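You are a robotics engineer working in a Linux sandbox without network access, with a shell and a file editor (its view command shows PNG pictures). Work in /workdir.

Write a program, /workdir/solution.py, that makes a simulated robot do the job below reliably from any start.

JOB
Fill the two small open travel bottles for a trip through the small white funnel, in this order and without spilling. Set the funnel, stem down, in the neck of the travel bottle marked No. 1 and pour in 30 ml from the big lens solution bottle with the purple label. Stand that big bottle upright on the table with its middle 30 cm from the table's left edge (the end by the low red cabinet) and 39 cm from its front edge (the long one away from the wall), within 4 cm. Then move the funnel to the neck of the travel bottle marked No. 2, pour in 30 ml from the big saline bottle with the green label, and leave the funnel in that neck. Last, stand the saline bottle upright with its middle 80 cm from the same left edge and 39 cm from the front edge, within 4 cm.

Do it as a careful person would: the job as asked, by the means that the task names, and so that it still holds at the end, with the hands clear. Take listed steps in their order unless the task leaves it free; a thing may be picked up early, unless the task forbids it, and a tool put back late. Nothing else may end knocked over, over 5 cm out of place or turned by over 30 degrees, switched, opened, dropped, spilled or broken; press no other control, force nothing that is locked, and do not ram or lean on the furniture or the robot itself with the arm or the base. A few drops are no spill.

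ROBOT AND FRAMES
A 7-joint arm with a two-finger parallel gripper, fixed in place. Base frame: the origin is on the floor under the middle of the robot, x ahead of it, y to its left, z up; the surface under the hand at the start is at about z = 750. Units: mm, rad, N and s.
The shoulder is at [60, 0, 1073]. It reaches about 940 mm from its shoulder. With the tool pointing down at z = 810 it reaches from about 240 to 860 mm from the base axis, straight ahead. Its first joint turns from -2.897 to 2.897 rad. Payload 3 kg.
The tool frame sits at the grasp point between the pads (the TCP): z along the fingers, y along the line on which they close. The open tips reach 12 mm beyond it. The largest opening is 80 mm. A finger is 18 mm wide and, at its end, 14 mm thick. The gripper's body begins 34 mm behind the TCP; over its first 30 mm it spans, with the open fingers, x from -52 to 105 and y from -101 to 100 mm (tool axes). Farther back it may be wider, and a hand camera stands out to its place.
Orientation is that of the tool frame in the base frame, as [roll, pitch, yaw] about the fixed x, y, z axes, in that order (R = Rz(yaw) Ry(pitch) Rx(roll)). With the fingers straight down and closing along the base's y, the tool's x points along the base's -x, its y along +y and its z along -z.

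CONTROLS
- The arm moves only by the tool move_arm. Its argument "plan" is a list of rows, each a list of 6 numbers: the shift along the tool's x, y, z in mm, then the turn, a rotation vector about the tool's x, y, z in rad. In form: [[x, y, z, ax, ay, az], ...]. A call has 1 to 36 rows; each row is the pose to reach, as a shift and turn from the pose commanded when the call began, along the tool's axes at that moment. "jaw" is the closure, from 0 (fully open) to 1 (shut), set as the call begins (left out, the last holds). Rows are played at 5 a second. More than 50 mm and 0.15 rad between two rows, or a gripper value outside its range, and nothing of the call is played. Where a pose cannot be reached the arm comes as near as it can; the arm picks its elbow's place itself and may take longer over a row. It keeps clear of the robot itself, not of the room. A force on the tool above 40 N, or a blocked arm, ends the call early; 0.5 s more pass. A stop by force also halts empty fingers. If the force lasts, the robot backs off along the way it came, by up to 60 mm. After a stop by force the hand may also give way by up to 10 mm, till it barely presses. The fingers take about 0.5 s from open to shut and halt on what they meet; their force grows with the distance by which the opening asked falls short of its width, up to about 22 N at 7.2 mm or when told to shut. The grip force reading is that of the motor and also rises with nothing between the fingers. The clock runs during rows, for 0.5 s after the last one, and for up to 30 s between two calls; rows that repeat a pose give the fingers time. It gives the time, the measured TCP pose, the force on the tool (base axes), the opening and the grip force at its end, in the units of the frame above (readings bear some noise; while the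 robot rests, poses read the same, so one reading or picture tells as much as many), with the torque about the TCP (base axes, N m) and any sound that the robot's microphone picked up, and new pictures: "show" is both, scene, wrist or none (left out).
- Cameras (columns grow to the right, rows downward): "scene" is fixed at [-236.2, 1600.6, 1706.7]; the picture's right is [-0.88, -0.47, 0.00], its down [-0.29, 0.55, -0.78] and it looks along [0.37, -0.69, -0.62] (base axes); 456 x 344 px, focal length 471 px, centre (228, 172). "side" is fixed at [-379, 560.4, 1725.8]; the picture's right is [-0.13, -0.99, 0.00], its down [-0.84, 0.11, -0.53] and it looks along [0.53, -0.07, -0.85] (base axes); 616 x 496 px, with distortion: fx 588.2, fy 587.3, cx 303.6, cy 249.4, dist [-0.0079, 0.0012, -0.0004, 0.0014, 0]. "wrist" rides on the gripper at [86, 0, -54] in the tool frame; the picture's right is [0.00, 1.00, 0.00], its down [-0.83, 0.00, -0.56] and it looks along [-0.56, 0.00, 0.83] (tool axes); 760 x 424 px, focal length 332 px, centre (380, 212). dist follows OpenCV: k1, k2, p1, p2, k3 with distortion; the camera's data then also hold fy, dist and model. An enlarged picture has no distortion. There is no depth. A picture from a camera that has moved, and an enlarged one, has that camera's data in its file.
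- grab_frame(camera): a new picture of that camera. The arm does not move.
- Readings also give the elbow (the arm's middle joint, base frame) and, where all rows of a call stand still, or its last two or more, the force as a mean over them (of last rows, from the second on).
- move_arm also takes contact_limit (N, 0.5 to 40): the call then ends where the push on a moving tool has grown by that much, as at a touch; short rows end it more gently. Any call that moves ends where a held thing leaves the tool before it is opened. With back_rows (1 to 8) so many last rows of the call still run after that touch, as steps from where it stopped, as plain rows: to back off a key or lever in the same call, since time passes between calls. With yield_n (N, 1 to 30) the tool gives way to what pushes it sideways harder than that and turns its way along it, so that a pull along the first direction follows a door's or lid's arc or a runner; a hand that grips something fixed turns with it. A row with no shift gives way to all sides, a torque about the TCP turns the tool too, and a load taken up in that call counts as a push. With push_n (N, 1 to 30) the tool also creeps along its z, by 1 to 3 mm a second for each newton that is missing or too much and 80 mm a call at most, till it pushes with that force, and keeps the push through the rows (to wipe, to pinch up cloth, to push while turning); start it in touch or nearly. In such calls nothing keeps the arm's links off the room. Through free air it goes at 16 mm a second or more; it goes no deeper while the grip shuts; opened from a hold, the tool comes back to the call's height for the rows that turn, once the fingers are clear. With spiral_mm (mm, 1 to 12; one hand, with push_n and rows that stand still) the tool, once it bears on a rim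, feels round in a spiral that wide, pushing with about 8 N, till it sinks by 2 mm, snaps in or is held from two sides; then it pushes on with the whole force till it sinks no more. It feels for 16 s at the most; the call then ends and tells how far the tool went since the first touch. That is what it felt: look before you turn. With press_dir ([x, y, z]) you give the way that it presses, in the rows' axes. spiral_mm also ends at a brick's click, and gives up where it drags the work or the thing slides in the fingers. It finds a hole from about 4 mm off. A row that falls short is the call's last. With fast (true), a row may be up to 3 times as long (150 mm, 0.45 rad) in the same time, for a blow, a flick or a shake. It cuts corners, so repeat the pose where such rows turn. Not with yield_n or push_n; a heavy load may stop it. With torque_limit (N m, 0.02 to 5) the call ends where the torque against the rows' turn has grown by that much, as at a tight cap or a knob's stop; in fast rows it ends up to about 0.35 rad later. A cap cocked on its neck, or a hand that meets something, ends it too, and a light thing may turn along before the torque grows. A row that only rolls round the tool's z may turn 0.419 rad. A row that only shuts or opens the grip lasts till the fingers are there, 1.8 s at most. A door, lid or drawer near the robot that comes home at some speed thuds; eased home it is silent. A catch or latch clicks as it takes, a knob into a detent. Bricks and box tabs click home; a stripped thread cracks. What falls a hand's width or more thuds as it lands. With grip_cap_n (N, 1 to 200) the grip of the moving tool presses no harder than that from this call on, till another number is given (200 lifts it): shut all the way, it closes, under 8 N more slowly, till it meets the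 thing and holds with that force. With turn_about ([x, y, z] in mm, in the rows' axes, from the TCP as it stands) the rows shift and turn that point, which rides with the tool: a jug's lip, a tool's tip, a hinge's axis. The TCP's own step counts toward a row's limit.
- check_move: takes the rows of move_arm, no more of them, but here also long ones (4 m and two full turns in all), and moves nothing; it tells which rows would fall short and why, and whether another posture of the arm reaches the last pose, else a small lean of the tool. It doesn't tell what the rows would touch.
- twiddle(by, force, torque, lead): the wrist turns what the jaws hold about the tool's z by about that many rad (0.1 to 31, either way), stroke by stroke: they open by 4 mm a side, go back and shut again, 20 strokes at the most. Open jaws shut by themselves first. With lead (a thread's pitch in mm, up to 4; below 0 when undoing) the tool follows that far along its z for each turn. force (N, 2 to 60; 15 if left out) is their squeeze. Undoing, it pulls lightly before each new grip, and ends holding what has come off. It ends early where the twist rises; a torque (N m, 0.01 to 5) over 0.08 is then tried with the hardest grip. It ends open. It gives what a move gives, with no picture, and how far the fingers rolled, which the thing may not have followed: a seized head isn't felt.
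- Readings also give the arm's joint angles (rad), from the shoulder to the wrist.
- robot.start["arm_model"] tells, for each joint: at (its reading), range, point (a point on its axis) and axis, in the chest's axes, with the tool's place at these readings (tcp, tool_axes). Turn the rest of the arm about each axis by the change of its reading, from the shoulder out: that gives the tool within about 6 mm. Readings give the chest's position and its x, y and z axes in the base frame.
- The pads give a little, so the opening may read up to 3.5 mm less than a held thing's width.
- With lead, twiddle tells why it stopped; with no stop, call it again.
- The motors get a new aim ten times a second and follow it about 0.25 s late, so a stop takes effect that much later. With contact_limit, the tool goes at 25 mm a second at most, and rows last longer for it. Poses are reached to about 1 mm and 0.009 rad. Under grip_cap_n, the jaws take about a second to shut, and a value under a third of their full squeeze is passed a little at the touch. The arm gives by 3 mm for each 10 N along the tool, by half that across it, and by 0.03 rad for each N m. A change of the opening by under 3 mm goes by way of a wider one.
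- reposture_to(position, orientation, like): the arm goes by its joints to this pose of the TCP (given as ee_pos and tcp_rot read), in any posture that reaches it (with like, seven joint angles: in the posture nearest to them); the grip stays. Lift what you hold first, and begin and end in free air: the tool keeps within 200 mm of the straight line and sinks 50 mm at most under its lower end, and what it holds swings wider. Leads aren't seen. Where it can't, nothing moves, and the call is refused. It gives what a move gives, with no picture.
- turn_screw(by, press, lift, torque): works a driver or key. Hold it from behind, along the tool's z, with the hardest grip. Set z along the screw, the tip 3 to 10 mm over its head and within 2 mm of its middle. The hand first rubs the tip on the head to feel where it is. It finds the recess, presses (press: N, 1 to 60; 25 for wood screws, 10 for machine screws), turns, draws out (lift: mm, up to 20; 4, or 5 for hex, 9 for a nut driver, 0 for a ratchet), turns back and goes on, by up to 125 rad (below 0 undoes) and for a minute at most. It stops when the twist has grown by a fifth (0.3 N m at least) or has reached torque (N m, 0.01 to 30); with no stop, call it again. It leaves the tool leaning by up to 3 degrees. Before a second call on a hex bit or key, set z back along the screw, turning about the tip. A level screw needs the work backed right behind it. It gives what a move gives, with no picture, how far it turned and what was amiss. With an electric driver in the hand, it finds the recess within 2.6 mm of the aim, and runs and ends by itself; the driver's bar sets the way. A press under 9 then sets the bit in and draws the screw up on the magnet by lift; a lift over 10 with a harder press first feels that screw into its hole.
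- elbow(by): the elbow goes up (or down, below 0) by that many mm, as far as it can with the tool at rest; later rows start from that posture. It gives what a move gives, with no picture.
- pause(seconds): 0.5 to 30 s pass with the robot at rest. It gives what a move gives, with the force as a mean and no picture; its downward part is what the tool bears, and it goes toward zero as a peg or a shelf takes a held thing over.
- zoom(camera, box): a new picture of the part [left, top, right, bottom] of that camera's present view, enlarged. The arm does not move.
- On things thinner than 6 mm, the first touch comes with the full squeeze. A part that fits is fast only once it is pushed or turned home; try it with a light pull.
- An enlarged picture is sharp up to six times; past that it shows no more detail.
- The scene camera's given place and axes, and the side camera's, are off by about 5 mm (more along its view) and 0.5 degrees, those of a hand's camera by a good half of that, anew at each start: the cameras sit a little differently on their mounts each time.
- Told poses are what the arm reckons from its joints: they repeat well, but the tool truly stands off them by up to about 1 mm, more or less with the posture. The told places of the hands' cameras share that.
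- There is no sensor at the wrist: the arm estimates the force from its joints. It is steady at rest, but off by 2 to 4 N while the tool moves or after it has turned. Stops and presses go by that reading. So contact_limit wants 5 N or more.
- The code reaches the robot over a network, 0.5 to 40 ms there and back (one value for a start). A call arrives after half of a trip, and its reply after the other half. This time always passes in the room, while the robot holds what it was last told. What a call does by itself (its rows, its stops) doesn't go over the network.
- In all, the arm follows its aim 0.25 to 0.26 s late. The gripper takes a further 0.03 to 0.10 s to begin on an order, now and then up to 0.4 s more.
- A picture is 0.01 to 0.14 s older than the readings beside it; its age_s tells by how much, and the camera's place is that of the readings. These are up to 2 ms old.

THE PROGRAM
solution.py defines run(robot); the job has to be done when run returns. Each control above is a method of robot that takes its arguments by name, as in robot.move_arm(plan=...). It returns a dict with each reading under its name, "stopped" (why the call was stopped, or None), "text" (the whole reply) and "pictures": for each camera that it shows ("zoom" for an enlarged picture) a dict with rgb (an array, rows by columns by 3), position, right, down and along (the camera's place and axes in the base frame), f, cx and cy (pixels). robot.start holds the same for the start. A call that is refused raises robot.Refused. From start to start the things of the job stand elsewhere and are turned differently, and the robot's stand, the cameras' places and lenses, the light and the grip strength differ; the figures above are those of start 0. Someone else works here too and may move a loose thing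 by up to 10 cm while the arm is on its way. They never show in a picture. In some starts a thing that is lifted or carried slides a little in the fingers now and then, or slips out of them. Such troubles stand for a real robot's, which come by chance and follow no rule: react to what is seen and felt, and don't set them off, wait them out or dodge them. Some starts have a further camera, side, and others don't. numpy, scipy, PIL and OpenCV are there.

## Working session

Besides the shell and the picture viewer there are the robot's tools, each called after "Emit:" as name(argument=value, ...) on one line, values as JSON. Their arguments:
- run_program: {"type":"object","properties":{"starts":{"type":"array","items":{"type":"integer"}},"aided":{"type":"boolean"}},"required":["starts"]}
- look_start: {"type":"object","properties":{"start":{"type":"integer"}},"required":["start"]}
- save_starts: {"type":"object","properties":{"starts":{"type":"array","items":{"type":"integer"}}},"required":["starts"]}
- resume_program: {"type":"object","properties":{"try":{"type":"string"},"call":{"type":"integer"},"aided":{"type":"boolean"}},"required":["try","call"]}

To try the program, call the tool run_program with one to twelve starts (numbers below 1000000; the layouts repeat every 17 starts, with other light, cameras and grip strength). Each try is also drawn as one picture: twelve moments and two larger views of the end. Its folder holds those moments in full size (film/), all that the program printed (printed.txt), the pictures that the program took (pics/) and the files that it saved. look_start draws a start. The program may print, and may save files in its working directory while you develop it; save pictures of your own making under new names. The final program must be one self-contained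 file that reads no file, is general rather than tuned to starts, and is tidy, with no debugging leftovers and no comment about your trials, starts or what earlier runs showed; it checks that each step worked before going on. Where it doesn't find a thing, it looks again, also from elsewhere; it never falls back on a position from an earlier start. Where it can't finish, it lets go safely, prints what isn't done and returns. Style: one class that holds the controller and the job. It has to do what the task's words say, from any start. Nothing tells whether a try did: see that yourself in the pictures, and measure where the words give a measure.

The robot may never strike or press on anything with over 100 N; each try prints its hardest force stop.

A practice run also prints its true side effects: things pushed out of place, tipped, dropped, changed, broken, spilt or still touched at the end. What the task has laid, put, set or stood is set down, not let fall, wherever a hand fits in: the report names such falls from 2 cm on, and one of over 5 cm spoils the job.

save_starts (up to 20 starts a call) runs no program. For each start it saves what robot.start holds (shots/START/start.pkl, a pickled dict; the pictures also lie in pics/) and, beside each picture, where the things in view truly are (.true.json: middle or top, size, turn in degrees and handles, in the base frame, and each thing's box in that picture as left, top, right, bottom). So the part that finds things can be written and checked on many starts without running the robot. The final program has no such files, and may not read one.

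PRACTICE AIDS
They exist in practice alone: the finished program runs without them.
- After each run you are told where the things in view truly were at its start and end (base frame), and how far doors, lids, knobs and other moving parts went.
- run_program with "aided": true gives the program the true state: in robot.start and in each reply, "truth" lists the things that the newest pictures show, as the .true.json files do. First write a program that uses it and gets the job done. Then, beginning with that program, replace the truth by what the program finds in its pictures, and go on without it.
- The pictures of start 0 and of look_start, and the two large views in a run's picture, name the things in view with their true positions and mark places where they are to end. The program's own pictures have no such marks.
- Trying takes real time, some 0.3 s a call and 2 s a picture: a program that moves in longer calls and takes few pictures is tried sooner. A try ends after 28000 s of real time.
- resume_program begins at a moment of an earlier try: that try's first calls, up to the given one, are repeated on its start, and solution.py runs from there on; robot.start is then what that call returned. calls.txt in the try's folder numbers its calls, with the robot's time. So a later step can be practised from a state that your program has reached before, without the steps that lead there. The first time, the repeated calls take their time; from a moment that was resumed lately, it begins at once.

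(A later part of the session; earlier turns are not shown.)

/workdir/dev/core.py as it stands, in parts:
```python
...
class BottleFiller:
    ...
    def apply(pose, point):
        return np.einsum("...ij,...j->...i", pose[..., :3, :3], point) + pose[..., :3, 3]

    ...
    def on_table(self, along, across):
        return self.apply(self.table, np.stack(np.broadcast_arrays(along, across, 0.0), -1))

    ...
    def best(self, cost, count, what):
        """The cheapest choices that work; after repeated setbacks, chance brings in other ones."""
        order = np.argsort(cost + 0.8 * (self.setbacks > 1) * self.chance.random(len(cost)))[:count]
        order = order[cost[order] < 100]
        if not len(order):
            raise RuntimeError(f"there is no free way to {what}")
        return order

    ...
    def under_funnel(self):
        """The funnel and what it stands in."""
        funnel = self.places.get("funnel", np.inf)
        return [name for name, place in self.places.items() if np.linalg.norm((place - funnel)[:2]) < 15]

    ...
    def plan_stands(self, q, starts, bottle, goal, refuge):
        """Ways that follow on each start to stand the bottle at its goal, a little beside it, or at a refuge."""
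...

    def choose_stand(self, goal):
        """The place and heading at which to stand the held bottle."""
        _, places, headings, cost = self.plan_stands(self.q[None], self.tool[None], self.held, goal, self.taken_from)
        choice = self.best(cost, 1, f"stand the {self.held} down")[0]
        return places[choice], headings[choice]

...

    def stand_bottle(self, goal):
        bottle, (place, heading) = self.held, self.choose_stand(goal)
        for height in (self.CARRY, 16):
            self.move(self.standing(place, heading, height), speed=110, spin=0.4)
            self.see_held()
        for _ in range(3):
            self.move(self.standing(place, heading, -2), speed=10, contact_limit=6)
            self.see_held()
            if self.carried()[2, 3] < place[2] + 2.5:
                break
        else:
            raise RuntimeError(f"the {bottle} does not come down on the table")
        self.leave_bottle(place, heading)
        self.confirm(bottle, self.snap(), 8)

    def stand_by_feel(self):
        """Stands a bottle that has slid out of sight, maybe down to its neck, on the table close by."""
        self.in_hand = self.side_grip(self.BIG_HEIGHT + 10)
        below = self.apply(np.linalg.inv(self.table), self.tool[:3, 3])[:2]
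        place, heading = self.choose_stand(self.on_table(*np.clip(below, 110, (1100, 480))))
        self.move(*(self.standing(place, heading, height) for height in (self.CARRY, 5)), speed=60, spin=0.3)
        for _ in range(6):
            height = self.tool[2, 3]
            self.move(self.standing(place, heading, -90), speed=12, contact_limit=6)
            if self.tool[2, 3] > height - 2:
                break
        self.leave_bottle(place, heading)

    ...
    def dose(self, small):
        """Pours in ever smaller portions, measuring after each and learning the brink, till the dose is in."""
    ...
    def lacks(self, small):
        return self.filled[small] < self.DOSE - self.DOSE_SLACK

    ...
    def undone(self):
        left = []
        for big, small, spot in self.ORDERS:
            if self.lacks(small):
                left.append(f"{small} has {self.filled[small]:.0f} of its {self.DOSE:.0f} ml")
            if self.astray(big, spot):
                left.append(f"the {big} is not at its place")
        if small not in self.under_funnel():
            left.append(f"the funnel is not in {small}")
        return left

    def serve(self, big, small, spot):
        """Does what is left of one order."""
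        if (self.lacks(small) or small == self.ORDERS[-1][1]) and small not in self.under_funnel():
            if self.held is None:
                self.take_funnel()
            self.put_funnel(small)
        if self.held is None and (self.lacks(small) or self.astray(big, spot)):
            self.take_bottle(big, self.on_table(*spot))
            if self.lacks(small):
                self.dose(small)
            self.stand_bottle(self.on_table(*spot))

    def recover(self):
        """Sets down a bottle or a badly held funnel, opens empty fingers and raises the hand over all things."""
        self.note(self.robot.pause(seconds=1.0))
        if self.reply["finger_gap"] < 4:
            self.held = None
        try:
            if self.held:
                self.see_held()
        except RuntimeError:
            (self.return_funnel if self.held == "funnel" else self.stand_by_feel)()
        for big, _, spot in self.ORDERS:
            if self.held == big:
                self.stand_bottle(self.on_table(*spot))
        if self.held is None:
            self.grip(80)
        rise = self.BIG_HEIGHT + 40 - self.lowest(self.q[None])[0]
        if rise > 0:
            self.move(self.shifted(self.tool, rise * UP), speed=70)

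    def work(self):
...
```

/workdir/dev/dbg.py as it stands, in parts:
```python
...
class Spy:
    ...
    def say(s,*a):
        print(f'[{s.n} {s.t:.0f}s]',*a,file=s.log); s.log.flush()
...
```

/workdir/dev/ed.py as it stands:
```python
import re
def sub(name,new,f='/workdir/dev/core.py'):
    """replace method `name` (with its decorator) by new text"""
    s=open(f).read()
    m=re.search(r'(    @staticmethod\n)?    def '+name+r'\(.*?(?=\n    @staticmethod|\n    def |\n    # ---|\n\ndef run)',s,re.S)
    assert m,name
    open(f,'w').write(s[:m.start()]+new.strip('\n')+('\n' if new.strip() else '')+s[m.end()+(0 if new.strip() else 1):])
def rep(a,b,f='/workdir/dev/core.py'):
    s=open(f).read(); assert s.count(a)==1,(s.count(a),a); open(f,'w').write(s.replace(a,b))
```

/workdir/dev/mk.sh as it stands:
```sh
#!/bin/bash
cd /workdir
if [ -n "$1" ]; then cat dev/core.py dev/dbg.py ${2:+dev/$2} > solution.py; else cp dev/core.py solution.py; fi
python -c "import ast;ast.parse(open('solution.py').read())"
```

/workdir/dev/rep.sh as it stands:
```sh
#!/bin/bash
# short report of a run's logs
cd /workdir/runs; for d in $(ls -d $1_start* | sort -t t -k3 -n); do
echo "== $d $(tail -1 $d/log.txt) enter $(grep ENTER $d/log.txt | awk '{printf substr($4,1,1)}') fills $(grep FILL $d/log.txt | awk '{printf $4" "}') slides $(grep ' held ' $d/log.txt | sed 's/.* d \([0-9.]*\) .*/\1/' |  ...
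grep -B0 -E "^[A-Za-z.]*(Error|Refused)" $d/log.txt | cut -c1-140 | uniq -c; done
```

Emit:
run_program(starts=[37,44,43,45,46,47,48,49,50,51], aided=true)

```text
start 37: the program ran to its end; ended at 494 s after 254 calls; force stops 0; side effects: none; picture: runs/024_start37/film.png
truly, at the start (base frame, mm): small funnel middle [184.0, 467.0, 782.0], turned -45.0 degrees; travel bottle middle [186.0, 630.0, 790.0], turned 19.0 degrees; lens solution bottle middle [88.0, 682.0, 828.0], turned -45.0 degrees; table top [343.0, 739.0, 750.0], turned -45.0 degrees; travel bottle middle [283.0, 528.0, 790.0], turned 169.0 degrees; saline bottle middle [395.0, 332.0, 828.0], turned 54.0 degrees; dosing cup middle [184.0, 467.0, 771.0], turned -45.0 degrees
truly, at the end (base frame, mm): small funnel middle [283.0, 527.0, 833.0], turned 109.0 degrees; travel bottle middle [186.0, 630.0, 790.0], turned 19.0 degrees; lens solution bottle middle [179.0, 820.0, 828.0], turned -28.0 degrees; table top [343.0, 739.0, 750.0], turned -45.0 degrees; travel bottle middle [283.0, 527.0, 790.0], turned 169.0 degrees; saline bottle middle [532.0, 468.0, 828.0], turned 17.0 degrees; dosing cup middle [184.0, 467.0, 771.0], turned -45.0 degrees; travel bottle cap middle [533.0, 689.0, 761.0], turned -45.0 degrees; travel bottle cap middle [590.0, 632.0, 761.0], turned -45.0 degrees; lens solution bottle flip lid middle [434.0, 788.0, 771.0], turned to -0.0 degrees (shut 0.0, open 150.0); lens solution bottle cap middle [434.0, 788.0, 759.0], turned -45.0 degrees; saline bottle flip lid middle [378.0, 844.0, 771.0], turned to -0.0 degrees (shut 0.0, open 150.0); saline bottle cap middle [378.0, 844.0, 759.0], turned -45.0 degrees
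truly, parts that move: saline bottle flip lid turns from 0 (shut) to 150 (open) degrees: -0 at the start, -0 to -0 on the way, -0 at the end; lens solution bottle flip lid turns from 0 (shut) to 150 (open) degrees: -0 at the start, -0 to -0 on the way, -0 at the end
filled [29.3 29.7]

start 44: the program ran to its end; ended at 583 s after 292 calls; force stops 0; side effects: none; picture: runs/024_start44/film.png
truly, at the start (base frame, mm): small funnel middle [184.0, 467.0, 782.0], turned -45.0 degrees; travel bottle middle [189.0, 627.0, 790.0], turned 59.0 degrees; lens solution bottle middle [93.0, 687.0, 828.0], turned -45.0 degrees; table top [343.0, 739.0, 750.0], turned -45.0 degrees; travel bottle middle [295.0, 507.0, 790.0], turned 78.0 degrees; saline bottle middle [336.0, 405.0, 828.0], turned 99.0 degrees; dosing cup middle [184.0, 467.0, 771.0], turned -45.0 degrees
truly, at the end (base frame, mm): small funnel middle [295.0, 507.0, 836.0], turned -154.0 degrees; travel bottle middle [189.0, 627.0, 790.0], turned 59.0 degrees; lens solution bottle middle [179.0, 819.0, 828.0], turned -18.0 degrees; table top [343.0, 739.0, 750.0], turned -45.0 degrees; travel bottle middle [295.0, 507.0, 790.0], turned 78.0 degrees; saline bottle middle [532.0, 465.0, 828.0], turned 60.0 degrees; dosing cup middle [184.0, 467.0, 771.0], turned -45.0 degrees; travel bottle cap middle [539.0, 695.0, 761.0], turned -45.0 degrees; travel bottle cap middle [595.0, 638.0, 761.0], turned -45.0 degrees; lens solution bottle flip lid middle [439.0, 794.0, 771.0], turned to -0.0 degrees (shut 0.0, open 150.0); lens solution bottle cap middle [440.0, 794.0, 759.0], turned -45.0 degrees; saline bottle flip lid middle [383.0, 850.0, 771.0], turned to -0.0 degrees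 (shut 0.0, open 150.0); saline bottle cap middle [383.0, 850.0, 759.0], turned -45.0 degrees
truly, parts that move: saline bottle flip lid turns from 0 (shut) to 150 (open) degrees: -0 at the start, -0 to -0 on the way, -0 at the end; lens solution bottle flip lid turns from 0 (shut) to 150 (open) degrees: -0 at the start, -0 to -0 on the way, -0 at the end
filled [29.7 30.9]

start 43: the program ran to its end; ended at 519 s after 264 calls; force stops 0; side effects: none; picture: runs/024_start43/film.png
truly, at the start (base frame, mm): small funnel middle [254.0, 467.0, 782.0], turned -45.0 degrees; travel bottle middle [279.0, 694.0, 790.0], turned 34.0 degrees; lens solution bottle middle [189.0, 762.0, 828.0], turned 114.0 degrees; table top [413.0, 739.0, 750.0], turned -45.0 degrees; travel bottle middle [416.0, 567.0, 790.0], turned -142.0 degrees; saline bottle middle [491.0, 427.0, 828.0], turned -139.0 degrees; dosing cup middle [254.0, 467.0, 771.0], turned -45.0 degrees
truly, at the end (base frame, mm): small funnel middle [416.0, 567.0, 833.0], turned 158.0 degrees; travel bottle middle [279.0, 694.0, 790.0], turned 33.0 degrees; lens solution bottle middle [232.0, 817.0, 828.0], turned 119.0 degrees; table top [413.0, 739.0, 750.0], turned -45.0 degrees; travel bottle middle [416.0, 567.0, 790.0], turned -142.0 degrees; saline bottle middle [603.0, 464.0, 828.0], turned -174.0 degrees; dosing cup middle [254.0, 467.0, 771.0], turned -45.0 degrees; travel bottle cap middle [656.0, 741.0, 761.0], turned -45.0 degrees
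truly, parts that move: saline bottle flip lid turns from 0 (shut) to 150 (open) degrees: -0 at the start, -0 to -0 on the way, -0 at the end; lens solution bottle flip lid turns from 0 (shut) to 150 (open) degrees: -0 at the start, -0 to -0 on the way, -0 at the end
filled [29.2 29.2]

start 45: the program ran to its end; ended at 555 s after 283 calls; force stops 0; side effects: none; picture: runs/024_start45/film.png
truly, at the start (base frame, mm): small funnel middle [184.0, 467.0, 782.0], turned -45.0 degrees; travel bottle middle [190.0, 687.0, 790.0], turned -95.0 degrees; lens solution bottle middle [84.0, 800.0, 828.0], turned 139.0 degrees; table top [343.0, 739.0, 750.0], turned -45.0 degrees; travel bottle middle [237.0, 610.0, 790.0], turned 97.0 degrees; saline bottle middle [419.0, 388.0, 828.0], turned -161.0 degrees; dosing cup middle [184.0, 467.0, 771.0], turned -45.0 degrees
truly, at the end (base frame, mm): small funnel middle [238.0, 610.0, 833.0], turned -84.0 degrees; travel bottle middle [190.0, 687.0, 790.0], turned -96.0 degrees; lens solution bottle middle [168.0, 815.0, 828.0], turned 113.0 degrees; table top [343.0, 739.0, 750.0], turned -45.0 degrees; travel bottle middle [238.0, 610.0, 790.0], turned 96.0 degrees; saline bottle middle [536.0, 462.0, 828.0], turned 158.0 degrees; dosing cup middle [184.0, 467.0, 771.0], turned -45.0 degrees; travel bottle cap middle [584.0, 740.0, 761.0], turned -45.0 degrees; travel bottle cap middle [640.0, 683.0, 761.0], turned -45.0 degrees
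truly, parts that move: saline bottle flip lid turns from 0 (shut) to 150 (open) degrees: -0 at the start, -0 to -0 on the way, -0 at the end; lens solution bottle flip lid turns from 0 (shut) to 150 (open) degrees: -0 at the start, -0 to -0 on the way, -0 at the end
filled [30.5 30. ]

start 46: the program ran to its end; ended at 519 s after 270 calls; force stops 0; side effects: none; picture: runs/024_start46/film.png
truly, at the start (base frame, mm): small funnel middle [410.0, 100.0, 782.0], turned -90.0 degrees; travel bottle middle [532.0, 101.0, 790.0], turned 18.0 degrees; lens solution bottle middle [522.0, 276.0, 828.0], turned 37.0 degrees; table top [715.0, 180.0, 750.0], turned -90.0 degrees; travel bottle middle [529.0, 15.0, 790.0], turned 61.0 degrees; saline bottle middle [466.0, -149.0, 828.0], turned -51.0 degrees; dosing cup middle [410.0, 100.0, 771.0], turned -90.0 degrees
truly, at the end (base frame, mm): small funnel middle [529.0, 15.0, 833.0], turned -179.0 degrees; travel bottle middle [532.0, 101.0, 790.0], turned 18.0 degrees; lens solution bottle middle [656.0, 352.0, 828.0], turned 59.0 degrees; table top [715.0, 180.0, 750.0], turned -90.0 degrees; travel bottle middle [529.0, 15.0, 790.0], turned 61.0 degrees; saline bottle middle [656.0, -147.0, 828.0], turned -88.0 degrees; dosing cup middle [410.0, 100.0, 771.0], turned -90.0 degrees; travel bottle cap middle [824.0, 10.0, 761.0], turned -90.0 degrees; travel bottle cap middle [824.0, -70.0, 761.0], turned -90.0 degrees; lens solution bottle flip lid middle [824.0, 150.0, 771.0], turned to -0.0 degrees (shut 0.0, open 150.0); lens solution bottle cap middle [824.0, 150.0, 759.0], turned -90.0 degrees; saline bottle flip lid middle [824.0, 229.0, 771.0], turned to -0.0 degrees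 (shut 0.0, open 150.0); saline bottle cap middle [824.0, 230.0, 759.0], turned -90.0 degrees
truly, parts that move: lens solution bottle flip lid turns from 0 (shut) to 150 (open) degrees: -0 at the start, -0 to -0 on the way, -0 at the end; saline bottle flip lid turns from 0 (shut) to 150 (open) degrees: -0 at the start, -0 to -0 on the way, -0 at the end; kitchen scale tare button slides from 0 (shut) to 2 (open) mm: -0 at the start, -0 to -0 on the way, -0 at the end
filled [29.4 29.5]

start 47: the program ran to its end; ended at 543 s after 282 calls; force stops 0; side effects: none; picture: runs/024_start47/film.png
truly, at the start (base frame, mm): small funnel middle [410.0, 150.0, 782.0], turned -90.0 degrees; travel bottle middle [574.0, 102.0, 790.0], turned 136.0 degrees; lens solution bottle middle [563.0, 302.0, 828.0], turned -17.0 degrees; table top [715.0, 230.0, 750.0], turned -90.0 degrees; travel bottle middle [586.0, 40.0, 790.0], turned -90.0 degrees; saline bottle middle [511.0, -61.0, 828.0], turned 108.0 degrees; dosing cup middle [410.0, 150.0, 771.0], turned -90.0 degrees
truly, at the end (base frame, mm): small funnel middle [586.0, 40.0, 833.0], turned -150.0 degrees; travel bottle middle [574.0, 102.0, 790.0], turned 136.0 degrees; lens solution bottle middle [653.0, 403.0, 828.0], turned -3.0 degrees; table top [715.0, 230.0, 750.0], turned -90.0 degrees; travel bottle middle [586.0, 40.0, 790.0], turned -90.0 degrees; saline bottle middle [654.0, -99.0, 828.0], turned 71.0 degrees; dosing cup middle [410.0, 150.0, 771.0], turned -90.0 degrees; travel bottle cap middle [886.0, 60.0, 761.0], turned -90.0 degrees
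truly, parts that move: lens solution bottle flip lid turns from 0 (shut) to 150 (open) degrees: -0 at the start, -0 to -0 on the way, -0 at the end; saline bottle flip lid turns from 0 (shut) to 150 (open) degrees: -0 at the start, -0 to -0 on the way, -0 at the end
filled [30.3 29.6]

start 48: the program ran to its end; ended at 578 s after 284 calls; force stops 0; side effects: none; picture: runs/024_start48/film.png
truly, at the start (base frame, mm): small funnel middle [410.0, 100.0, 782.0], turned -90.0 degrees; travel bottle middle [530.0, 227.0, 790.0], turned -160.0 degrees; lens solution bottle middle [491.0, 320.0, 828.0], turned -90.0 degrees; table top [715.0, 180.0, 750.0], turned -90.0 degrees; travel bottle middle [517.0, 32.0, 790.0], turned 32.0 degrees; saline bottle middle [466.0, -85.0, 828.0], turned -5.0 degrees; dosing cup middle [410.0, 100.0, 771.0], turned -90.0 degrees
truly, at the end (base frame, mm): small funnel middle [517.0, 32.0, 833.0], turned -58.0 degrees; travel bottle middle [530.0, 227.0, 790.0], turned -159.0 degrees; lens solution bottle middle [656.0, 351.0, 828.0], turned -68.0 degrees; table top [715.0, 180.0, 750.0], turned -90.0 degrees; travel bottle middle [517.0, 32.0, 790.0], turned 32.0 degrees; saline bottle middle [656.0, -148.0, 828.0], turned -53.0 degrees; dosing cup middle [410.0, 100.0, 771.0], turned -90.0 degrees; travel bottle cap middle [811.0, 10.0, 761.0], turned -90.0 degrees; travel bottle cap middle [811.0, -70.0, 761.0], turned -90.0 degrees; lens solution bottle flip lid middle [811.0, 150.0, 771.0], turned to -0.0 degrees (shut 0.0, open 150.0); lens solution bottle cap middle [811.0, 150.0, 759.0], turned -90.0 degrees; saline bottle flip lid middle [811.0, 229.0, 771.0], turned to -0.0 degrees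 (shut 0.0, open 150.0); saline bottle cap middle [811.0, 230.0, 759.0], turned -90.0 degrees
truly, parts that move: lens solution bottle flip lid turns from 0 (shut) to 150 (open) degrees: -0 at the start, -0 to -0 on the way, -0 at the end; saline bottle flip lid turns from 0 (shut) to 150 (open) degrees: -0 at the start, -0 to -0 on the way, -0 at the end
filled [30.8 31.4]

start 49: the program ran to its end; ended at 647 s after 311 calls; force stops 0; side effects: none; picture: runs/024_start49/film.png
truly, at the start (base frame, mm): small funnel middle [431.0, -148.0, 782.0], turned -135.0 degrees; travel bottle middle [672.0, -139.0, 790.0], turned 150.0 degrees; lens solution bottle middle [756.0, -26.0, 828.0], turned 158.0 degrees; table top [704.0, -307.0, 750.0], turned -135.0 degrees; travel bottle middle [516.0, -312.0, 790.0], turned 69.0 degrees; saline bottle middle [387.0, -347.0, 828.0], turned -176.0 degrees; microfibre cloth middle [248.0, -661.0, 753.0], its own corners [[243.0, -540.0, 753.0], [130.0, -662.0, 753.0], [251.0, -777.0, 753.0], [364.0, -655.0, 753.0]], 100% lying open
truly, at the end (base frame, mm): small funnel middle [516.0, -312.0, 833.0], turned -141.0 degrees; travel bottle middle [673.0, -139.0, 790.0], turned 149.0 degrees; lens solution bottle middle [781.0, -147.0, 828.0], turned 134.0 degrees; table top [704.0, -307.0, 750.0], turned -135.0 degrees; travel bottle middle [516.0, -312.0, 790.0], turned 69.0 degrees; saline bottle middle [430.0, -500.0, 828.0], turned 119.0 degrees; dosing cup middle [431.0, -148.0, 771.0], turned -135.0 degrees; travel bottle cap middle [708.0, -552.0, 761.0], turned -135.0 degrees
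truly, parts that move: lens solution bottle flip lid turns from 0 (shut) to 150 (open) degrees: -0 at the start, -0 to -0 on the way, -0 at the end; saline bottle flip lid turns from 0 (shut) to 150 (open) degrees: -0 at the start, -0 to -0 on the way, -0 at the end
filled [29.3 29.8]

start 50: the program ran to its end; ended at 533 s after 266 calls; force stops 0; side effects: none; picture: runs/024_start50/film.png
truly, at the start (base frame, mm): small funnel middle [410.0, 200.0, 782.0], turned -90.0 degrees; travel bottle middle [531.0, 172.0, 790.0], turned -103.0 degrees; lens solution bottle middle [541.0, 361.0, 828.0], turned 140.0 degrees; table top [715.0, 280.0, 750.0], turned -90.0 degrees; travel bottle middle [531.0, 38.0, 790.0], turned -83.0 degrees; saline bottle middle [501.0, -143.0, 828.0], turned 95.0 degrees; dosing cup middle [410.0, 200.0, 771.0], turned -90.0 degrees
truly, at the end (base frame, mm): small funnel middle [531.0, 38.0, 833.0], turned -113.0 degrees; travel bottle middle [531.0, 172.0, 790.0], turned -102.0 degrees; lens solution bottle middle [657.0, 457.0, 828.0], turned 176.0 degrees; table top [715.0, 280.0, 750.0], turned -90.0 degrees; travel bottle middle [531.0, 38.0, 790.0], turned -83.0 degrees; saline bottle middle [656.0, -40.0, 828.0], turned 79.0 degrees; dosing cup middle [410.0, 200.0, 771.0], turned -90.0 degrees; travel bottle cap middle [850.0, 79.0, 761.0], turned -90.0 degrees; lens solution bottle flip lid middle [850.0, 219.0, 771.0], turned to -0.0 degrees (shut 0.0, open 150.0); lens solution bottle cap middle [850.0, 219.0, 759.0], turned -90.0 degrees; travel bottle cap middle [850.0, -1.0, 761.0], turned -90.0 degrees; saline bottle flip lid middle [850.0, 298.0, 771.0], turned to -0.0 degrees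 (shut 0.0, open 150.0); saline bottle cap middle [850.0, 299.0, 759.0], turned -90.0 degrees
truly, parts that move: lens solution bottle flip lid turns from 0 (shut) to 150 (open) degrees: -0 at the start, -0 to -0 on the way, -0 at the end; saline bottle flip lid turns from 0 (shut) to 150 (open) degrees: -0 at the start, -0 to -0 on the way, -0 at the end
filled [31.  29.2]

start 51: the program ran to its end; ended at 538 s after 272 calls; force stops 0; side effects: none; picture: runs/024_start51/film.png
truly, at the start (base frame, mm): small funnel middle [184.0, 467.0, 782.0], turned -45.0 degrees; travel bottle middle [277.0, 598.0, 790.0], turned 99.0 degrees; lens solution bottle middle [188.0, 655.0, 828.0], turned 118.0 degrees; table top [343.0, 739.0, 750.0], turned -45.0 degrees; travel bottle middle [328.0, 519.0, 790.0], turned 16.0 degrees; saline bottle middle [487.0, 279.0, 828.0], turned 48.0 degrees; dosing cup middle [184.0, 467.0, 771.0], turned -45.0 degrees
truly, at the end (base frame, mm): small funnel middle [328.0, 519.0, 833.0], turned -134.0 degrees; travel bottle middle [277.0, 598.0, 790.0], turned 97.0 degrees; lens solution bottle middle [179.0, 820.0, 828.0], turned 143.0 degrees; table top [343.0, 739.0, 750.0], turned -45.0 degrees; travel bottle middle [328.0, 519.0, 790.0], turned 16.0 degrees; saline bottle middle [531.0, 467.0, 828.0], turned 15.0 degrees; dosing cup middle [184.0, 467.0, 771.0], turned -45.0 degrees; travel bottle cap middle [578.0, 695.0, 761.0], turned -45.0 degrees; lens solution bottle flip lid middle [478.0, 794.0, 771.0], turned to -0.0 degrees (shut 0.0, open 150.0); lens solution bottle cap middle [479.0, 794.0, 759.0], turned -45.0 degrees; travel bottle cap middle [634.0, 639.0, 761.0], turned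 -45.0 degrees; saline bottle flip lid middle [422.0, 850.0, 771.0], turned to -0.0 degrees (shut 0.0, open 150.0)
truly, parts that move: saline bottle flip lid turns from 0 (shut) to 150 (open) degrees: -0 at the start, -0 to -0 on the way, -0 at the end; lens solution bottle flip lid turns from 0 (shut) to 150 (open) degrees: -0 at the start, -0 to -0 on the way, -0 at the end
filled [29.8 30.4]
```

```bash
cd /workdir
dev/rep.sh 024
```

```text
== 024_start37 [254 494s] end cpu 25 enter TT fills 0.0 15.9 23.9 27.2 29.3 0.0 24.1 26.3 29.7  slides 5.2 5.9 5.3 4.9 5.7 6.0 
== 024_start43 [264 519s] end cpu 25 enter TT fills 0.0 17.3 22.3 26.6 29.2 0.0 17.9 24.6 28.5 29.2  slides 3.6 5.5 7.1 
== 024_start44 [292 582s] end cpu 26 enter TT fills 0.0 19.0 24.1 28.2 28.8 29.0 29.7 0.0 20.6 23.8 27.3 30.9  slides 
== 024_start45 [283 555s] end cpu 27 enter TT fills 0.0 13.4 22.7 28.4 30.5 0.0 18.6 26.5 27.8 28.7 30.0  slides 
== 024_start46 [270 519s] end cpu 24 enter TT fills 0.0 12.5 24.2 28.0 29.4 0.0 19.9 26.5 27.2 29.5  slides 5.9 5.9 
== 024_start47 [282 542s] end cpu 25 enter FTT fills 0.0 17.1 23.6 27.0 27.6 30.3 0.0 14.8 24.8 27.7 29.6  slides 3.5 3.6 
== 024_start48 [284 578s] end cpu 25 enter TT fills 0.0 11.4 22.2 27.5 30.8 0.0 18.7 24.6 27.7 28.2 29.0 31.4  slides 
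== 024_start49 [311 646s] end cpu 28 enter TT fills 0.0 15.2 22.0 28.2 28.6 28.6 29.0 29.3 0.0 17.9 23.3 28.0 28.9 29.8  slides 8.1 
== 024_start50 [266 533s] end cpu 24 enter TT fills 0.0 16.1 21.4 25.1 27.7 31.0 0.0 18.3 24.4 27.8 29.2  slides 
== 024_start51 [272 538s] end cpu 25 enter TT fills 0.0 13.6 22.8 28.4 29.8 0.0 18.2 25.2 26.9 30.4  slides 
```

```bash
cd /workdir/runs; python - <<'E'
import glob,re,numpy as np
for f in sorted(glob.glob('0[12]*_start*/log.txt')):
    L=open(f).read().splitlines(); seen={}; out=[]
    for l in L:
        m=re.match(r'\[(\d+) (\d+)s\]\s+truth (.*?) \[(.*?)\]',l)
        if m:
            k=m[3]; p=np.array(m[4].split(),float)
            seen.setdefault(k,[]).append((int(m[2]),p))
    for k,v in seen.items():
        if k in('small funnel','table'): continue
        if ('bottle' in k and 'travel' not in k): 
            v=[x for x in v if x[0]<100]
            if v: out.append((k,[(t,p.tolist()) for t,p in v]))
        elif len(v)>(0 if k.startswith('travel') else 1): out.append((k,[(t,p.tolist()) for t,p in v][:3]))
    if out: print(f[:12],out)
E
```

```text
015_start1/l [('travel bottle', [(89, [276.0, 607.0, 791.0]), (96, [270.0, 555.0, 767.0])])]
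015_start13/ [('lens solution bottle', [(92, [568.0, 377.0, 964.0])])]
018_start21/ [('travel bottle', [(308, [550.0, 224.0, 790.0]), (308, [547.0, 167.0, 790.0])])]
020_start21/ [('travel bottle', [(257, [551.0, 227.0, 790.0]), (474, [553.0, 230.0, 790.0]), (886, [555.0, 233.0, 790.0])])]
020_start29/ [('travel bottle', [(215, [534.0, 104.0, 790.0])])]
020_start30/ [('travel bottle', [(409, [577.0, 103.0, 790.0]), (411, [580.0, 101.0, 790.0])])]
020_start32/ [('travel bottle', [(222, [675.0, -141.0, 790.0]), (1080, [519.0, -314.0, 790.0])])]
020_start33/ [('travel bottle', [(254, [533.0, 175.0, 790.0]), (741, [536.0, 178.0, 790.0]), (950, [538.0, 181.0, 790.0])])]
020_start34/ [('travel bottle', [(234, [276.0, 601.0, 790.0]), (470, [277.0, 604.0, 790.0]), (676, [276.0, 607.0, 790.0])])]
```

```bash
cd /workdir; dev/py <<'E'
from ed import *
sub('choose_stand','''
    def choose_stand(self, goal, refuge):
        """The place and heading at which to stand the held bottle."""
        _, places, headings, cost = self.plan_stands(self.q[None], self.tool[None], self.held, goal, refuge)
        choice = self.best(cost, 1, f"stand the {self.held} down")[0]
        return places[choice], headings[choice]
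''')
rep('''    def stand_bottle(self, goal):
        bottle, (place, heading) = self.held, self.choose_stand(goal)
''','''    def stand_bottle(self, goal, refuge):
        bottle, (place, heading) = self.held, self.choose_stand(goal, refuge)
''')
rep('''self.choose_stand(self.on_table(*np.clip(below, 110, (1100, 480))))''','''self.choose_stand(self.on_table(*np.clip(below, 110, (1100, 480))), self.taken_from)''')
rep('''                self.dose(small)
            self.stand_bottle(self.on_table(*spot))
''','''                self.dose(small)
            self.stand_bottle(self.on_table(*spot), self.taken_from)
''')
rep('''        for big, _, spot in self.ORDERS:
            if self.held == big:
                self.stand_bottle(self.on_table(*spot))
''','''        for big, small, spot in self.ORDERS:
            if self.held == big and self.lacks(small):
                self.stand_bottle(self.taken_from, self.on_table(*spot))
            elif self.held == big:
                self.stand_bottle(self.on_table(*spot), self.taken_from)
''')
E
cat > dev/x_moved.py <<'E'

class Moved(Dbg):
    """pretends that things were moved: shifts the believed place once before each kind of step"""
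    def fake(s,tag,names):
        if tag in s.done: return
        s.done.add(tag)
        for _ in range(200):
            a=s.rng.uniform(0,6.283); d=s.rng.uniform(30,100)*np.array([np.cos(a),np.sin(a),0]); p=s.places[names[0]]+d
            loc=s.apply(np.linalg.inv(s.table),p)
            if loc[1]>100 and all(np.linalg.norm((p-o)[:2])>85 for n,o in s.places.items() if n not in names): break
        else: return
        s.robot.say('FAKE',tag,names,d)
        for n in names: s.places[n]=s.places[n]+d
    def take_funnel(s): s.fake('f%d'%len(s.full),s.under_funnel()); super().take_funnel()
    def put_funnel(s,b): s.fake('p'+b,[b]); super().put_funnel(b)
    def take_bottle(s,b,g): s.fake('b'+b,[b]); super().take_bottle(b,g)
    def gauge(s,way):
        if s.held in s.full: s.fake('g'+s.held,s.under_funnel()); way=way
        return super().gauge(way)
def run(robot):
    spy=Spy(robot); t=time.process_time()
    s=spy.owner=Moved(spy); s.done=set(); s.rng=np.random.default_rng(int(robot.start['pictures']['wrist']['rgb'].sum())%1000)
    try: s.work(); print('filled',np.array(list(s.filled.values())))
    except Exception: spy.say(traceback.format_exc()); print(traceback.format_exc().splitlines()[-1])
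    spy.say('end cpu %.0f'%(time.process_time()-t))
E
dev/mk.sh d x_moved.py
```

```text
(no output)
```

Emit:
run_program(starts=[52,53,54,55,56,57], aided=true)

```text
start 52: the program ran to its end; ended at 890 s after 433 calls; force stops 0; side effects: none; picture: runs/025_start52/film.png
truly, at the start (base frame, mm): small funnel middle [184.0, 467.0, 782.0], turned -45.0 degrees; travel bottle middle [281.0, 612.0, 790.0], turned -79.0 degrees; lens solution bottle middle [105.0, 765.0, 828.0], turned 132.0 degrees; table top [343.0, 739.0, 750.0], turned -45.0 degrees; travel bottle middle [418.0, 497.0, 790.0], turned 115.0 degrees; saline bottle middle [490.0, 336.0, 828.0], turned -127.0 degrees; dosing cup middle [184.0, 467.0, 771.0], turned -45.0 degrees
truly, at the end (base frame, mm): small funnel middle [418.0, 497.0, 837.0], turned -46.0 degrees; travel bottle middle [281.0, 612.0, 790.0], turned -79.0 degrees; lens solution bottle middle [177.0, 819.0, 828.0], turned 151.0 degrees; table top [343.0, 739.0, 750.0], turned -45.0 degrees; travel bottle middle [418.0, 497.0, 790.0], turned 115.0 degrees; saline bottle middle [531.0, 466.0, 828.0], turned -119.0 degrees; dosing cup middle [184.0, 467.0, 771.0], turned -45.0 degrees; travel bottle cap middle [586.0, 742.0, 761.0], turned -45.0 degrees
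truly, parts that move: saline bottle flip lid turns from 0 (shut) to 150 (open) degrees: -0 at the start, -0 to -0 on the way, -0 at the end; lens solution bottle flip lid turns from 0 (shut) to 150 (open) degrees: -0 at the start, -0 to -0 on the way, -0 at the end
Setback: the funnel is not where it should be
Setback: the travel bottle No. 1 is not where it was
Setback: the lens solution bottle is not where it was
Setback: the funnel is not where it should be
Setback: the travel bottle No. 2 is not where it was
Setback: the saline bottle is not where it was
filled [29.7 31.1]

start 53: the program ran to its end; ended at 870 s after 434 calls; force stops 0; side effects: none; picture: runs/025_start53/film.png
truly, at the start (base frame, mm): small funnel middle [219.0, 431.0, 782.0], turned -45.0 degrees; travel bottle middle [328.0, 508.0, 790.0], turned 5.0 degrees; lens solution bottle middle [213.0, 644.0, 828.0], turned 38.0 degrees; table top [378.0, 704.0, 750.0], turned -45.0 degrees; travel bottle middle [419.0, 443.0, 790.0], turned 155.0 degrees; saline bottle middle [492.0, 284.0, 828.0], turned 83.0 degrees; dosing cup middle [219.0, 431.0, 771.0], turned -45.0 degrees
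truly, at the end (base frame, mm): small funnel middle [419.0, 443.0, 833.0], turned -115.0 degrees; travel bottle middle [328.0, 508.0, 790.0], turned 5.0 degrees; lens solution bottle middle [214.0, 784.0, 828.0], turned 11.0 degrees; table top [378.0, 704.0, 750.0], turned -45.0 degrees; travel bottle middle [419.0, 443.0, 790.0], turned 155.0 degrees; saline bottle middle [568.0, 432.0, 828.0], turned 58.0 degrees; dosing cup middle [219.0, 431.0, 771.0], turned -45.0 degrees; travel bottle cap middle [613.0, 698.0, 761.0], turned -45.0 degrees; travel bottle cap middle [670.0, 641.0, 761.0], turned -45.0 degrees; lens solution bottle flip lid middle [514.0, 797.0, 771.0], turned to -0.0 degrees (shut 0.0, open 150.0)
truly, parts that move: saline bottle flip lid turns from 0 (shut) to 150 (open) degrees: -0 at the start, -0 to -0 on the way, -0 at the end; lens solution bottle flip lid turns from 0 (shut) to 150 (open) degrees: -0 at the start, -0 to -0 on the way, -0 at the end
Setback: the funnel is not where it should be
Setback: the travel bottle No. 1 is not where it was
Setback: the lens solution bottle is not where it was
Setback: the funnel is not where it should be
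Setback: the travel bottle No. 2 is not where it was
Setback: the saline bottle is not where it was
filled [29.8 30.3]

start 54: the program ran to its end; ended at 851 s after 399 calls; force stops 0; side effects: none; picture: runs/025_start54/film.png
truly, at the start (base frame, mm): small funnel middle [184.0, 467.0, 782.0], turned -45.0 degrees; travel bottle middle [186.0, 630.0, 790.0], turned 19.0 degrees; lens solution bottle middle [88.0, 682.0, 828.0], turned -45.0 degrees; table top [343.0, 739.0, 750.0], turned -45.0 degrees; travel bottle middle [283.0, 528.0, 790.0], turned 169.0 degrees; saline bottle middle [395.0, 332.0, 828.0], turned 54.0 degrees; microfibre cloth middle [697.0, 283.0, 753.0], its own corners [[576.0, 279.0, 753.0], [698.0, 166.0, 753.0], [813.0, 287.0, 753.0], [690.0, 400.0, 753.0]], 100% lying open
truly, at the end (base frame, mm): small funnel middle [312.0, 518.0, 765.0], turned 158.0 degrees; travel bottle middle [186.0, 630.0, 790.0], turned 19.0 degrees; lens solution bottle middle [88.0, 682.0, 828.0], turned -45.0 degrees; table top [343.0, 739.0, 750.0], turned -45.0 degrees; travel bottle middle [280.0, 530.0, 790.0], turned 161.0 degrees; saline bottle middle [395.0, 332.0, 828.0], turned 54.0 degrees; dosing cup middle [184.0, 467.0, 771.0], turned -45.0 degrees; travel bottle cap middle [533.0, 689.0, 761.0], turned -45.0 degrees; lens solution bottle flip lid middle [434.0, 788.0, 771.0], turned to -0.0 degrees (shut 0.0, open 150.0); travel bottle cap middle [590.0, 632.0, 761.0], turned -45.0 degrees; lens solution bottle cap middle [434.0, 788.0, 759.0], turned -45.0 degrees; saline bottle flip lid middle [378.0, 844.0, 771.0], turned to -0.0 degrees (shut 0.0, open 150.0); saline bottle cap middle [378.0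, 844.0, 759.0], turned -45.0 degrees
truly, parts that move: saline bottle flip lid turns from 0 (shut) to 150 (open) degrees: -0 at the start, -0 to -0 on the way, -0 at the end; lens solution bottle flip lid turns from 0 (shut) to 150 (open) degrees: -0 at the start, -0 to -0 on the way, -0 at the end
Setback: the funnel is not where it should be
Setback: the travel bottle No. 1 is not where it was
Setback: the arm was stopped: the held thing left the tool; the commanded pose is now the measured one
Setback: not all things were found standing on the table
Setback: the funnel is not where it should be
Setback: there is no free way for the arm
Setback: not all things were found standing on the table
Setback: the funnel is not where it should be
Setback: there is no free way for the arm
Setback: not all things were found standing on the table
Setback: the funnel is not where it should be
Setback: there is no free way for the arm
Setback: not all things were found standing on the table
Setback: there is no free way for the arm
Not done: travel bottle No. 1 has 0 of its 30 ml; the lens solution bottle is not at its place; travel bottle No. 2 has 0 of its 30 ml; the saline bottle is not at its place; the funnel is not in travel bottle No. 2
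filled [0. 0.]

start 55: the program ran to its end; ended at 859 s after 435 calls; force stops 0; side effects: none; picture: runs/025_start55/film.png
truly, at the start (base frame, mm): small funnel middle [410.0, 200.0, 782.0], turned -90.0 degrees; travel bottle middle [550.0, 224.0, 790.0], turned -90.0 degrees; lens solution bottle middle [533.0, 489.0, 828.0], turned 121.0 degrees; table top [715.0, 280.0, 750.0], turned -90.0 degrees; travel bottle middle [547.0, 167.0, 790.0], turned -165.0 degrees; saline bottle middle [475.0, 59.0, 828.0], turned -17.0 degrees; dosing cup middle [410.0, 200.0, 771.0], turned -90.0 degrees
truly, at the end (base frame, mm): small funnel middle [547.0, 167.0, 833.0], turned -15.0 degrees; travel bottle middle [550.0, 224.0, 790.0], turned -90.0 degrees; lens solution bottle middle [655.0, 449.0, 828.0], turned 81.0 degrees; table top [715.0, 280.0, 750.0], turned -90.0 degrees; travel bottle middle [547.0, 167.0, 790.0], turned -165.0 degrees; saline bottle middle [656.0, -51.0, 828.0], turned -25.0 degrees; dosing cup middle [410.0, 200.0, 771.0], turned -90.0 degrees; travel bottle cap middle [850.0, 84.0, 761.0], turned -90.0 degrees; lens solution bottle flip lid middle [850.0, 224.0, 771.0], turned to -0.0 degrees (shut 0.0, open 150.0); lens solution bottle cap middle [850.0, 224.0, 759.0], turned -90.0 degrees; travel bottle cap middle [850.0, 4.0, 761.0], turned -90.0 degrees; saline bottle flip lid middle [850.0, 304.0, 771.0], turned to -0.0 degrees (shut 0.0, open 150.0)
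truly, parts that move: lens solution bottle flip lid turns from 0 (shut) to 150 (open) degrees: -0 at the start, -0 to -0 on the way, -0 at the end; saline bottle flip lid turns from 0 (shut) to 150 (open) degrees: -0 at the start, -0 to -0 on the way, -0 at the end
Setback: the funnel is not where it should be
Setback: the travel bottle No. 1 is not where it was
Setback: the lens solution bottle is not where it was
Setback: the arm fell short of a pose
Setback: the funnel is not where it should be
Setback: the travel bottle No. 2 is not where it was
Setback: the saline bottle is not where it was
filled [29.2 30.2]

start 56: the program ran to its end; ended at 1127 s after 525 calls; force stops 0; side effects: none; picture: runs/025_start56/film.png
truly, at the start (base frame, mm): small funnel middle [410.0, 100.0, 782.0], turned -90.0 degrees; travel bottle middle [562.0, 87.0, 790.0], turned 84.0 degrees; lens solution bottle middle [563.0, 342.0, 828.0], turned 113.0 degrees; table top [715.0, 180.0, 750.0], turned -90.0 degrees; travel bottle middle [570.0, 12.0, 790.0], turned -59.0 degrees; saline bottle middle [542.0, -150.0, 828.0], turned -64.0 degrees; dosing cup middle [410.0, 100.0, 771.0], turned -90.0 degrees
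truly, at the end (base frame, mm): small funnel middle [495.0, 127.0, 765.0], turned -51.0 degrees; travel bottle middle [562.0, 87.0, 790.0], turned 84.0 degrees; lens solution bottle middle [563.0, 342.0, 828.0], turned 113.0 degrees; table top [715.0, 180.0, 750.0], turned -90.0 degrees; travel bottle middle [570.0, 12.0, 790.0], turned -59.0 degrees; saline bottle middle [542.0, -150.0, 828.0], turned -64.0 degrees; dosing cup middle [410.0, 100.0, 771.0], turned -90.0 degrees; travel bottle cap middle [874.0, 10.0, 761.0], turned -90.0 degrees; travel bottle cap middle [874.0, -70.0, 761.0], turned -90.0 degrees; lens solution bottle flip lid middle [874.0, 150.0, 771.0], turned to -0.0 degrees (shut 0.0, open 150.0)
truly, parts that move: lens solution bottle flip lid turns from 0 (shut) to 150 (open) degrees: -0 at the start, -0 to -0 on the way, -0 at the end; saline bottle flip lid turns from 0 (shut) to 150 (open) degrees: -0 at the start, -0 to -0 on the way, -0 at the end
Setback: there is no free way for the arm
Setback: the travel bottle No. 1 is not where it was
Setback: the arm was stopped: the held thing left the tool; the commanded pose is now the measured one
Setback: not all things were found standing on the table
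Setback: not all things were found standing on the table
Setback: not all things were found standing on the table
Setback: not all things were found standing on the table
Setback: not all things were found standing on the table
Setback: not all things were found standing on the table
Setback: not all things were found standing on the table
Setback: not all things were found standing on the table
Setback: not all things were found standing on the table
Setback: not all things were found standing on the table
Setback: not all things were found standing on the table
Not done: travel bottle No. 1 has 0 of its 30 ml; the lens solution bottle is not at its place; travel bottle No. 2 has 0 of its 30 ml; the saline bottle is not at its place; the funnel is not in travel bottle No. 2
filled [0. 0.]

start 57: the program ran to its end; ended at 911 s after 426 calls; force stops 0; side effects: none; picture: runs/025_start57/film.png
truly, at the start (base frame, mm): small funnel middle [219.0, 431.0, 782.0], turned -45.0 degrees; travel bottle middle [354.0, 480.0, 790.0], turned 123.0 degrees; lens solution bottle middle [177.0, 639.0, 828.0], turned -126.0 degrees; table top [378.0, 704.0, 750.0], turned -45.0 degrees; travel bottle middle [467.0, 363.0, 790.0], turned 30.0 degrees; saline bottle middle [588.0, 197.0, 828.0], turned 64.0 degrees
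truly, at the end (base frame, mm): small funnel middle [404.0, 547.0, 765.0], turned -99.0 degrees; travel bottle middle [354.0, 480.0, 790.0], turned 123.0 degrees; lens solution bottle middle [177.0, 639.0, 828.0], turned -126.0 degrees; table top [378.0, 704.0, 750.0], turned -45.0 degrees; travel bottle middle [467.0, 363.0, 790.0], turned 30.0 degrees; saline bottle middle [588.0, 197.0, 828.0], turned 64.0 degrees; dosing cup middle [219.0, 431.0, 771.0], turned -45.0 degrees; travel bottle cap middle [578.0, 663.0, 761.0], turned -45.0 degrees; lens solution bottle flip lid middle [478.0, 762.0, 771.0], turned to -0.0 degrees (shut 0.0, open 150.0); travel bottle cap middle [634.0, 606.0, 761.0], turned -45.0 degrees; lens solution bottle cap middle [479.0, 762.0, 759.0], turned -45.0 degrees; saline bottle flip lid middle [422.0, 818.0, 771.0], turned to -0.0 degrees (shut 0.0, open 150.0); saline bottle cap middle [422.0, 818.0, 759.0], turned -45.0 degrees
truly, parts that move: saline bottle flip lid turns from 0 (shut) to 150 (open) degrees: -0 at the start, -0 to -0 on the way, -0 at the end; lens solution bottle flip lid turns from 0 (shut) to 150 (open) degrees: -0 at the start, -0 to -0 on the way, -0 at the end
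Setback: the funnel is not where it should be
Setback: the travel bottle No. 1 is not where it was
Setback: the arm was stopped: stopped in row 12: the held thing left the tool; the commanded pose is now the measured one
Setback: not all things were found standing on the table
Setback: there is no free way to take the funnel
Setback: there is no free way to take the funnel
Setback: not all things were found standing on the table
Setback: there is no free way to take the funnel
Setback: there is no free way to take the funnel
Setback: not all things were found standing on the table
Setback: there is no free way to take the funnel
Setback: there is no free way to take the funnel
Setback: not all things were found standing on the table
Setback: there is no free way to take the funnel
Not done: travel bottle No. 1 has 0 of its 30 ml; the lens solution bottle is not at its place; travel bottle No. 2 has 0 of its 30 ml; the saline bottle is not at its place; the funnel is not in travel bottle No. 2
filled [0. 0.]
```

```bash
cd /workdir
for s in 54 56 57; do echo == $s; grep -B14 -A0 "STOP" runs/025_start$s/log.txt | grep -v "File\|\^\^\|^$\|Traceback\|    " | cut -c1-190; n=$(grep STOP runs/025_start$s/log.txt | head -1 | sed 's/^\[\([0-9]*\).*/\1/'); sed -n "$((n-22)),$((n+1))p" runs/025_start$s/calls.txt | awk '{printf "%s %s %s | ",$1,$2,$4}'; echo; done
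```

```text
== 54
[46 85s] best carry the funnel 48 feasible 28 min 1.92
[50 92s] fit small 1 q 0.03 moved [-0.8 -4.9  0. ] tilt 0.0 | err [ 74.5 -21.   -1. ] 0
RuntimeError: the travel bottle No. 1 is not where it was
[52 93s] held funnel q 69 69 69 69 69 69 grip [ 0.  -0.1 52. ] swing 0.3 d 0.2 tilt 0.2 | err [-0.4 -0.6 -1.5] 0
[55 102s] STOP reposture_to the held thing left the tool; the commanded pose is now the measured one [0.8, 0.3, -0.1] 0.0
33 62.1 grab_frame | 34 65.4 move_arm | 35 65.5 grab_frame | 36 69.2 move_arm | 37 69.3 grab_frame | 38 73.8 move_arm | 39 73.9 zoom | 40 75.7 move_arm | 41 75.7 zoom | 42 77.3 move_arm | 43 80.8 move_arm | 44 82.4 move_arm | 45 85.1 move_arm | 46 85.1 zoom | 47 87.2 move_arm | 48 90.5 move_arm | 49 91.6 move_arm | 50 91.7 zoom | 51 93.2 pause | 52 93.3 zoom | 53 96.5 move_arm | 54 97.6 move_arm | 55 102.4 reposture_to | 56 104.0 pause | 
== 56
[60 112s] best carry the funnel 48 feasible 28 min 3.08
[64 118s] fit small 1 q 0.01 moved [ 4.4 -1.4  0. ] tilt 0.0 | err [-50.4  75.6   0.2] 0
RuntimeError: the travel bottle No. 1 is not where it was
[66 119s] held funnel q 64 64 64 64 64 64 grip [ 0.8 -0.1 51.9] swing 0.2 d 0.2 tilt 0.3 | err [ 0.  -0.3  0.3] 0
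[69 125s] STOP reposture_to the held thing left the tool; the commanded pose is now the measured one [1.0, 1.3, -1.0] 0.0
47 90.6 move_arm | 48 90.7 grab_frame | 49 94.4 move_arm | 50 94.5 grab_frame | 51 97.8 reposture_to | 52 100.5 move_arm | 53 100.5 zoom | 54 102.3 move_arm | 55 102.3 zoom | 56 103.9 move_arm | 57 107.5 move_arm | 58 109.0 move_arm | 59 111.9 move_arm | 60 112.0 zoom | 61 114.0 move_arm | 62 116.6 move_arm | 63 117.7 move_arm | 64 117.7 zoom | 65 119.3 pause | 66 119.3 zoom | 67 122.5 move_arm | 68 123.7 move_arm | 69 124.8 reposture_to | 70 126.3 pause | 
== 57
[61 109s] best carry the funnel 48 feasible 28 min 1.90
[65 117s] fit small 1 q 0.03 moved [-4.1  0.2  0. ] tilt 0.0 | err [33.4 90.  -0.9] 0
RuntimeError: the travel bottle No. 1 is not where it was
[67 118s] held funnel q 80 80 80 80 80 72 grip [ 0.   0.4 51.8] swing -0.1 d 0.2 tilt 0.4 | err [-0.4 -1.3 -1. ] 0
[68 122s] STOP move_arm stopped in row 12: the held thing left the tool; the commanded pose is now the measured one [3.9, 3.9, 0.1] 0.0
46 82.8 grab_frame | 47 86.2 move_arm | 48 86.2 grab_frame | 49 89.6 move_arm | 50 89.6 grab_frame | 51 93.4 move_arm | 52 93.5 grab_frame | 53 98.0 move_arm | 54 98.0 zoom | 55 99.8 move_arm | 56 99.8 zoom | 57 101.4 move_arm | 58 105.0 move_arm | 59 106.5 move_arm | 60 109.4 move_arm | 61 109.5 zoom | 62 111.6 move_arm | 63 115.7 move_arm | 64 116.8 move_arm | 65 116.9 zoom | 66 118.5 pause | 67 118.5 zoom | 68 121.8 move_arm | 69 123.3 pause | 
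```

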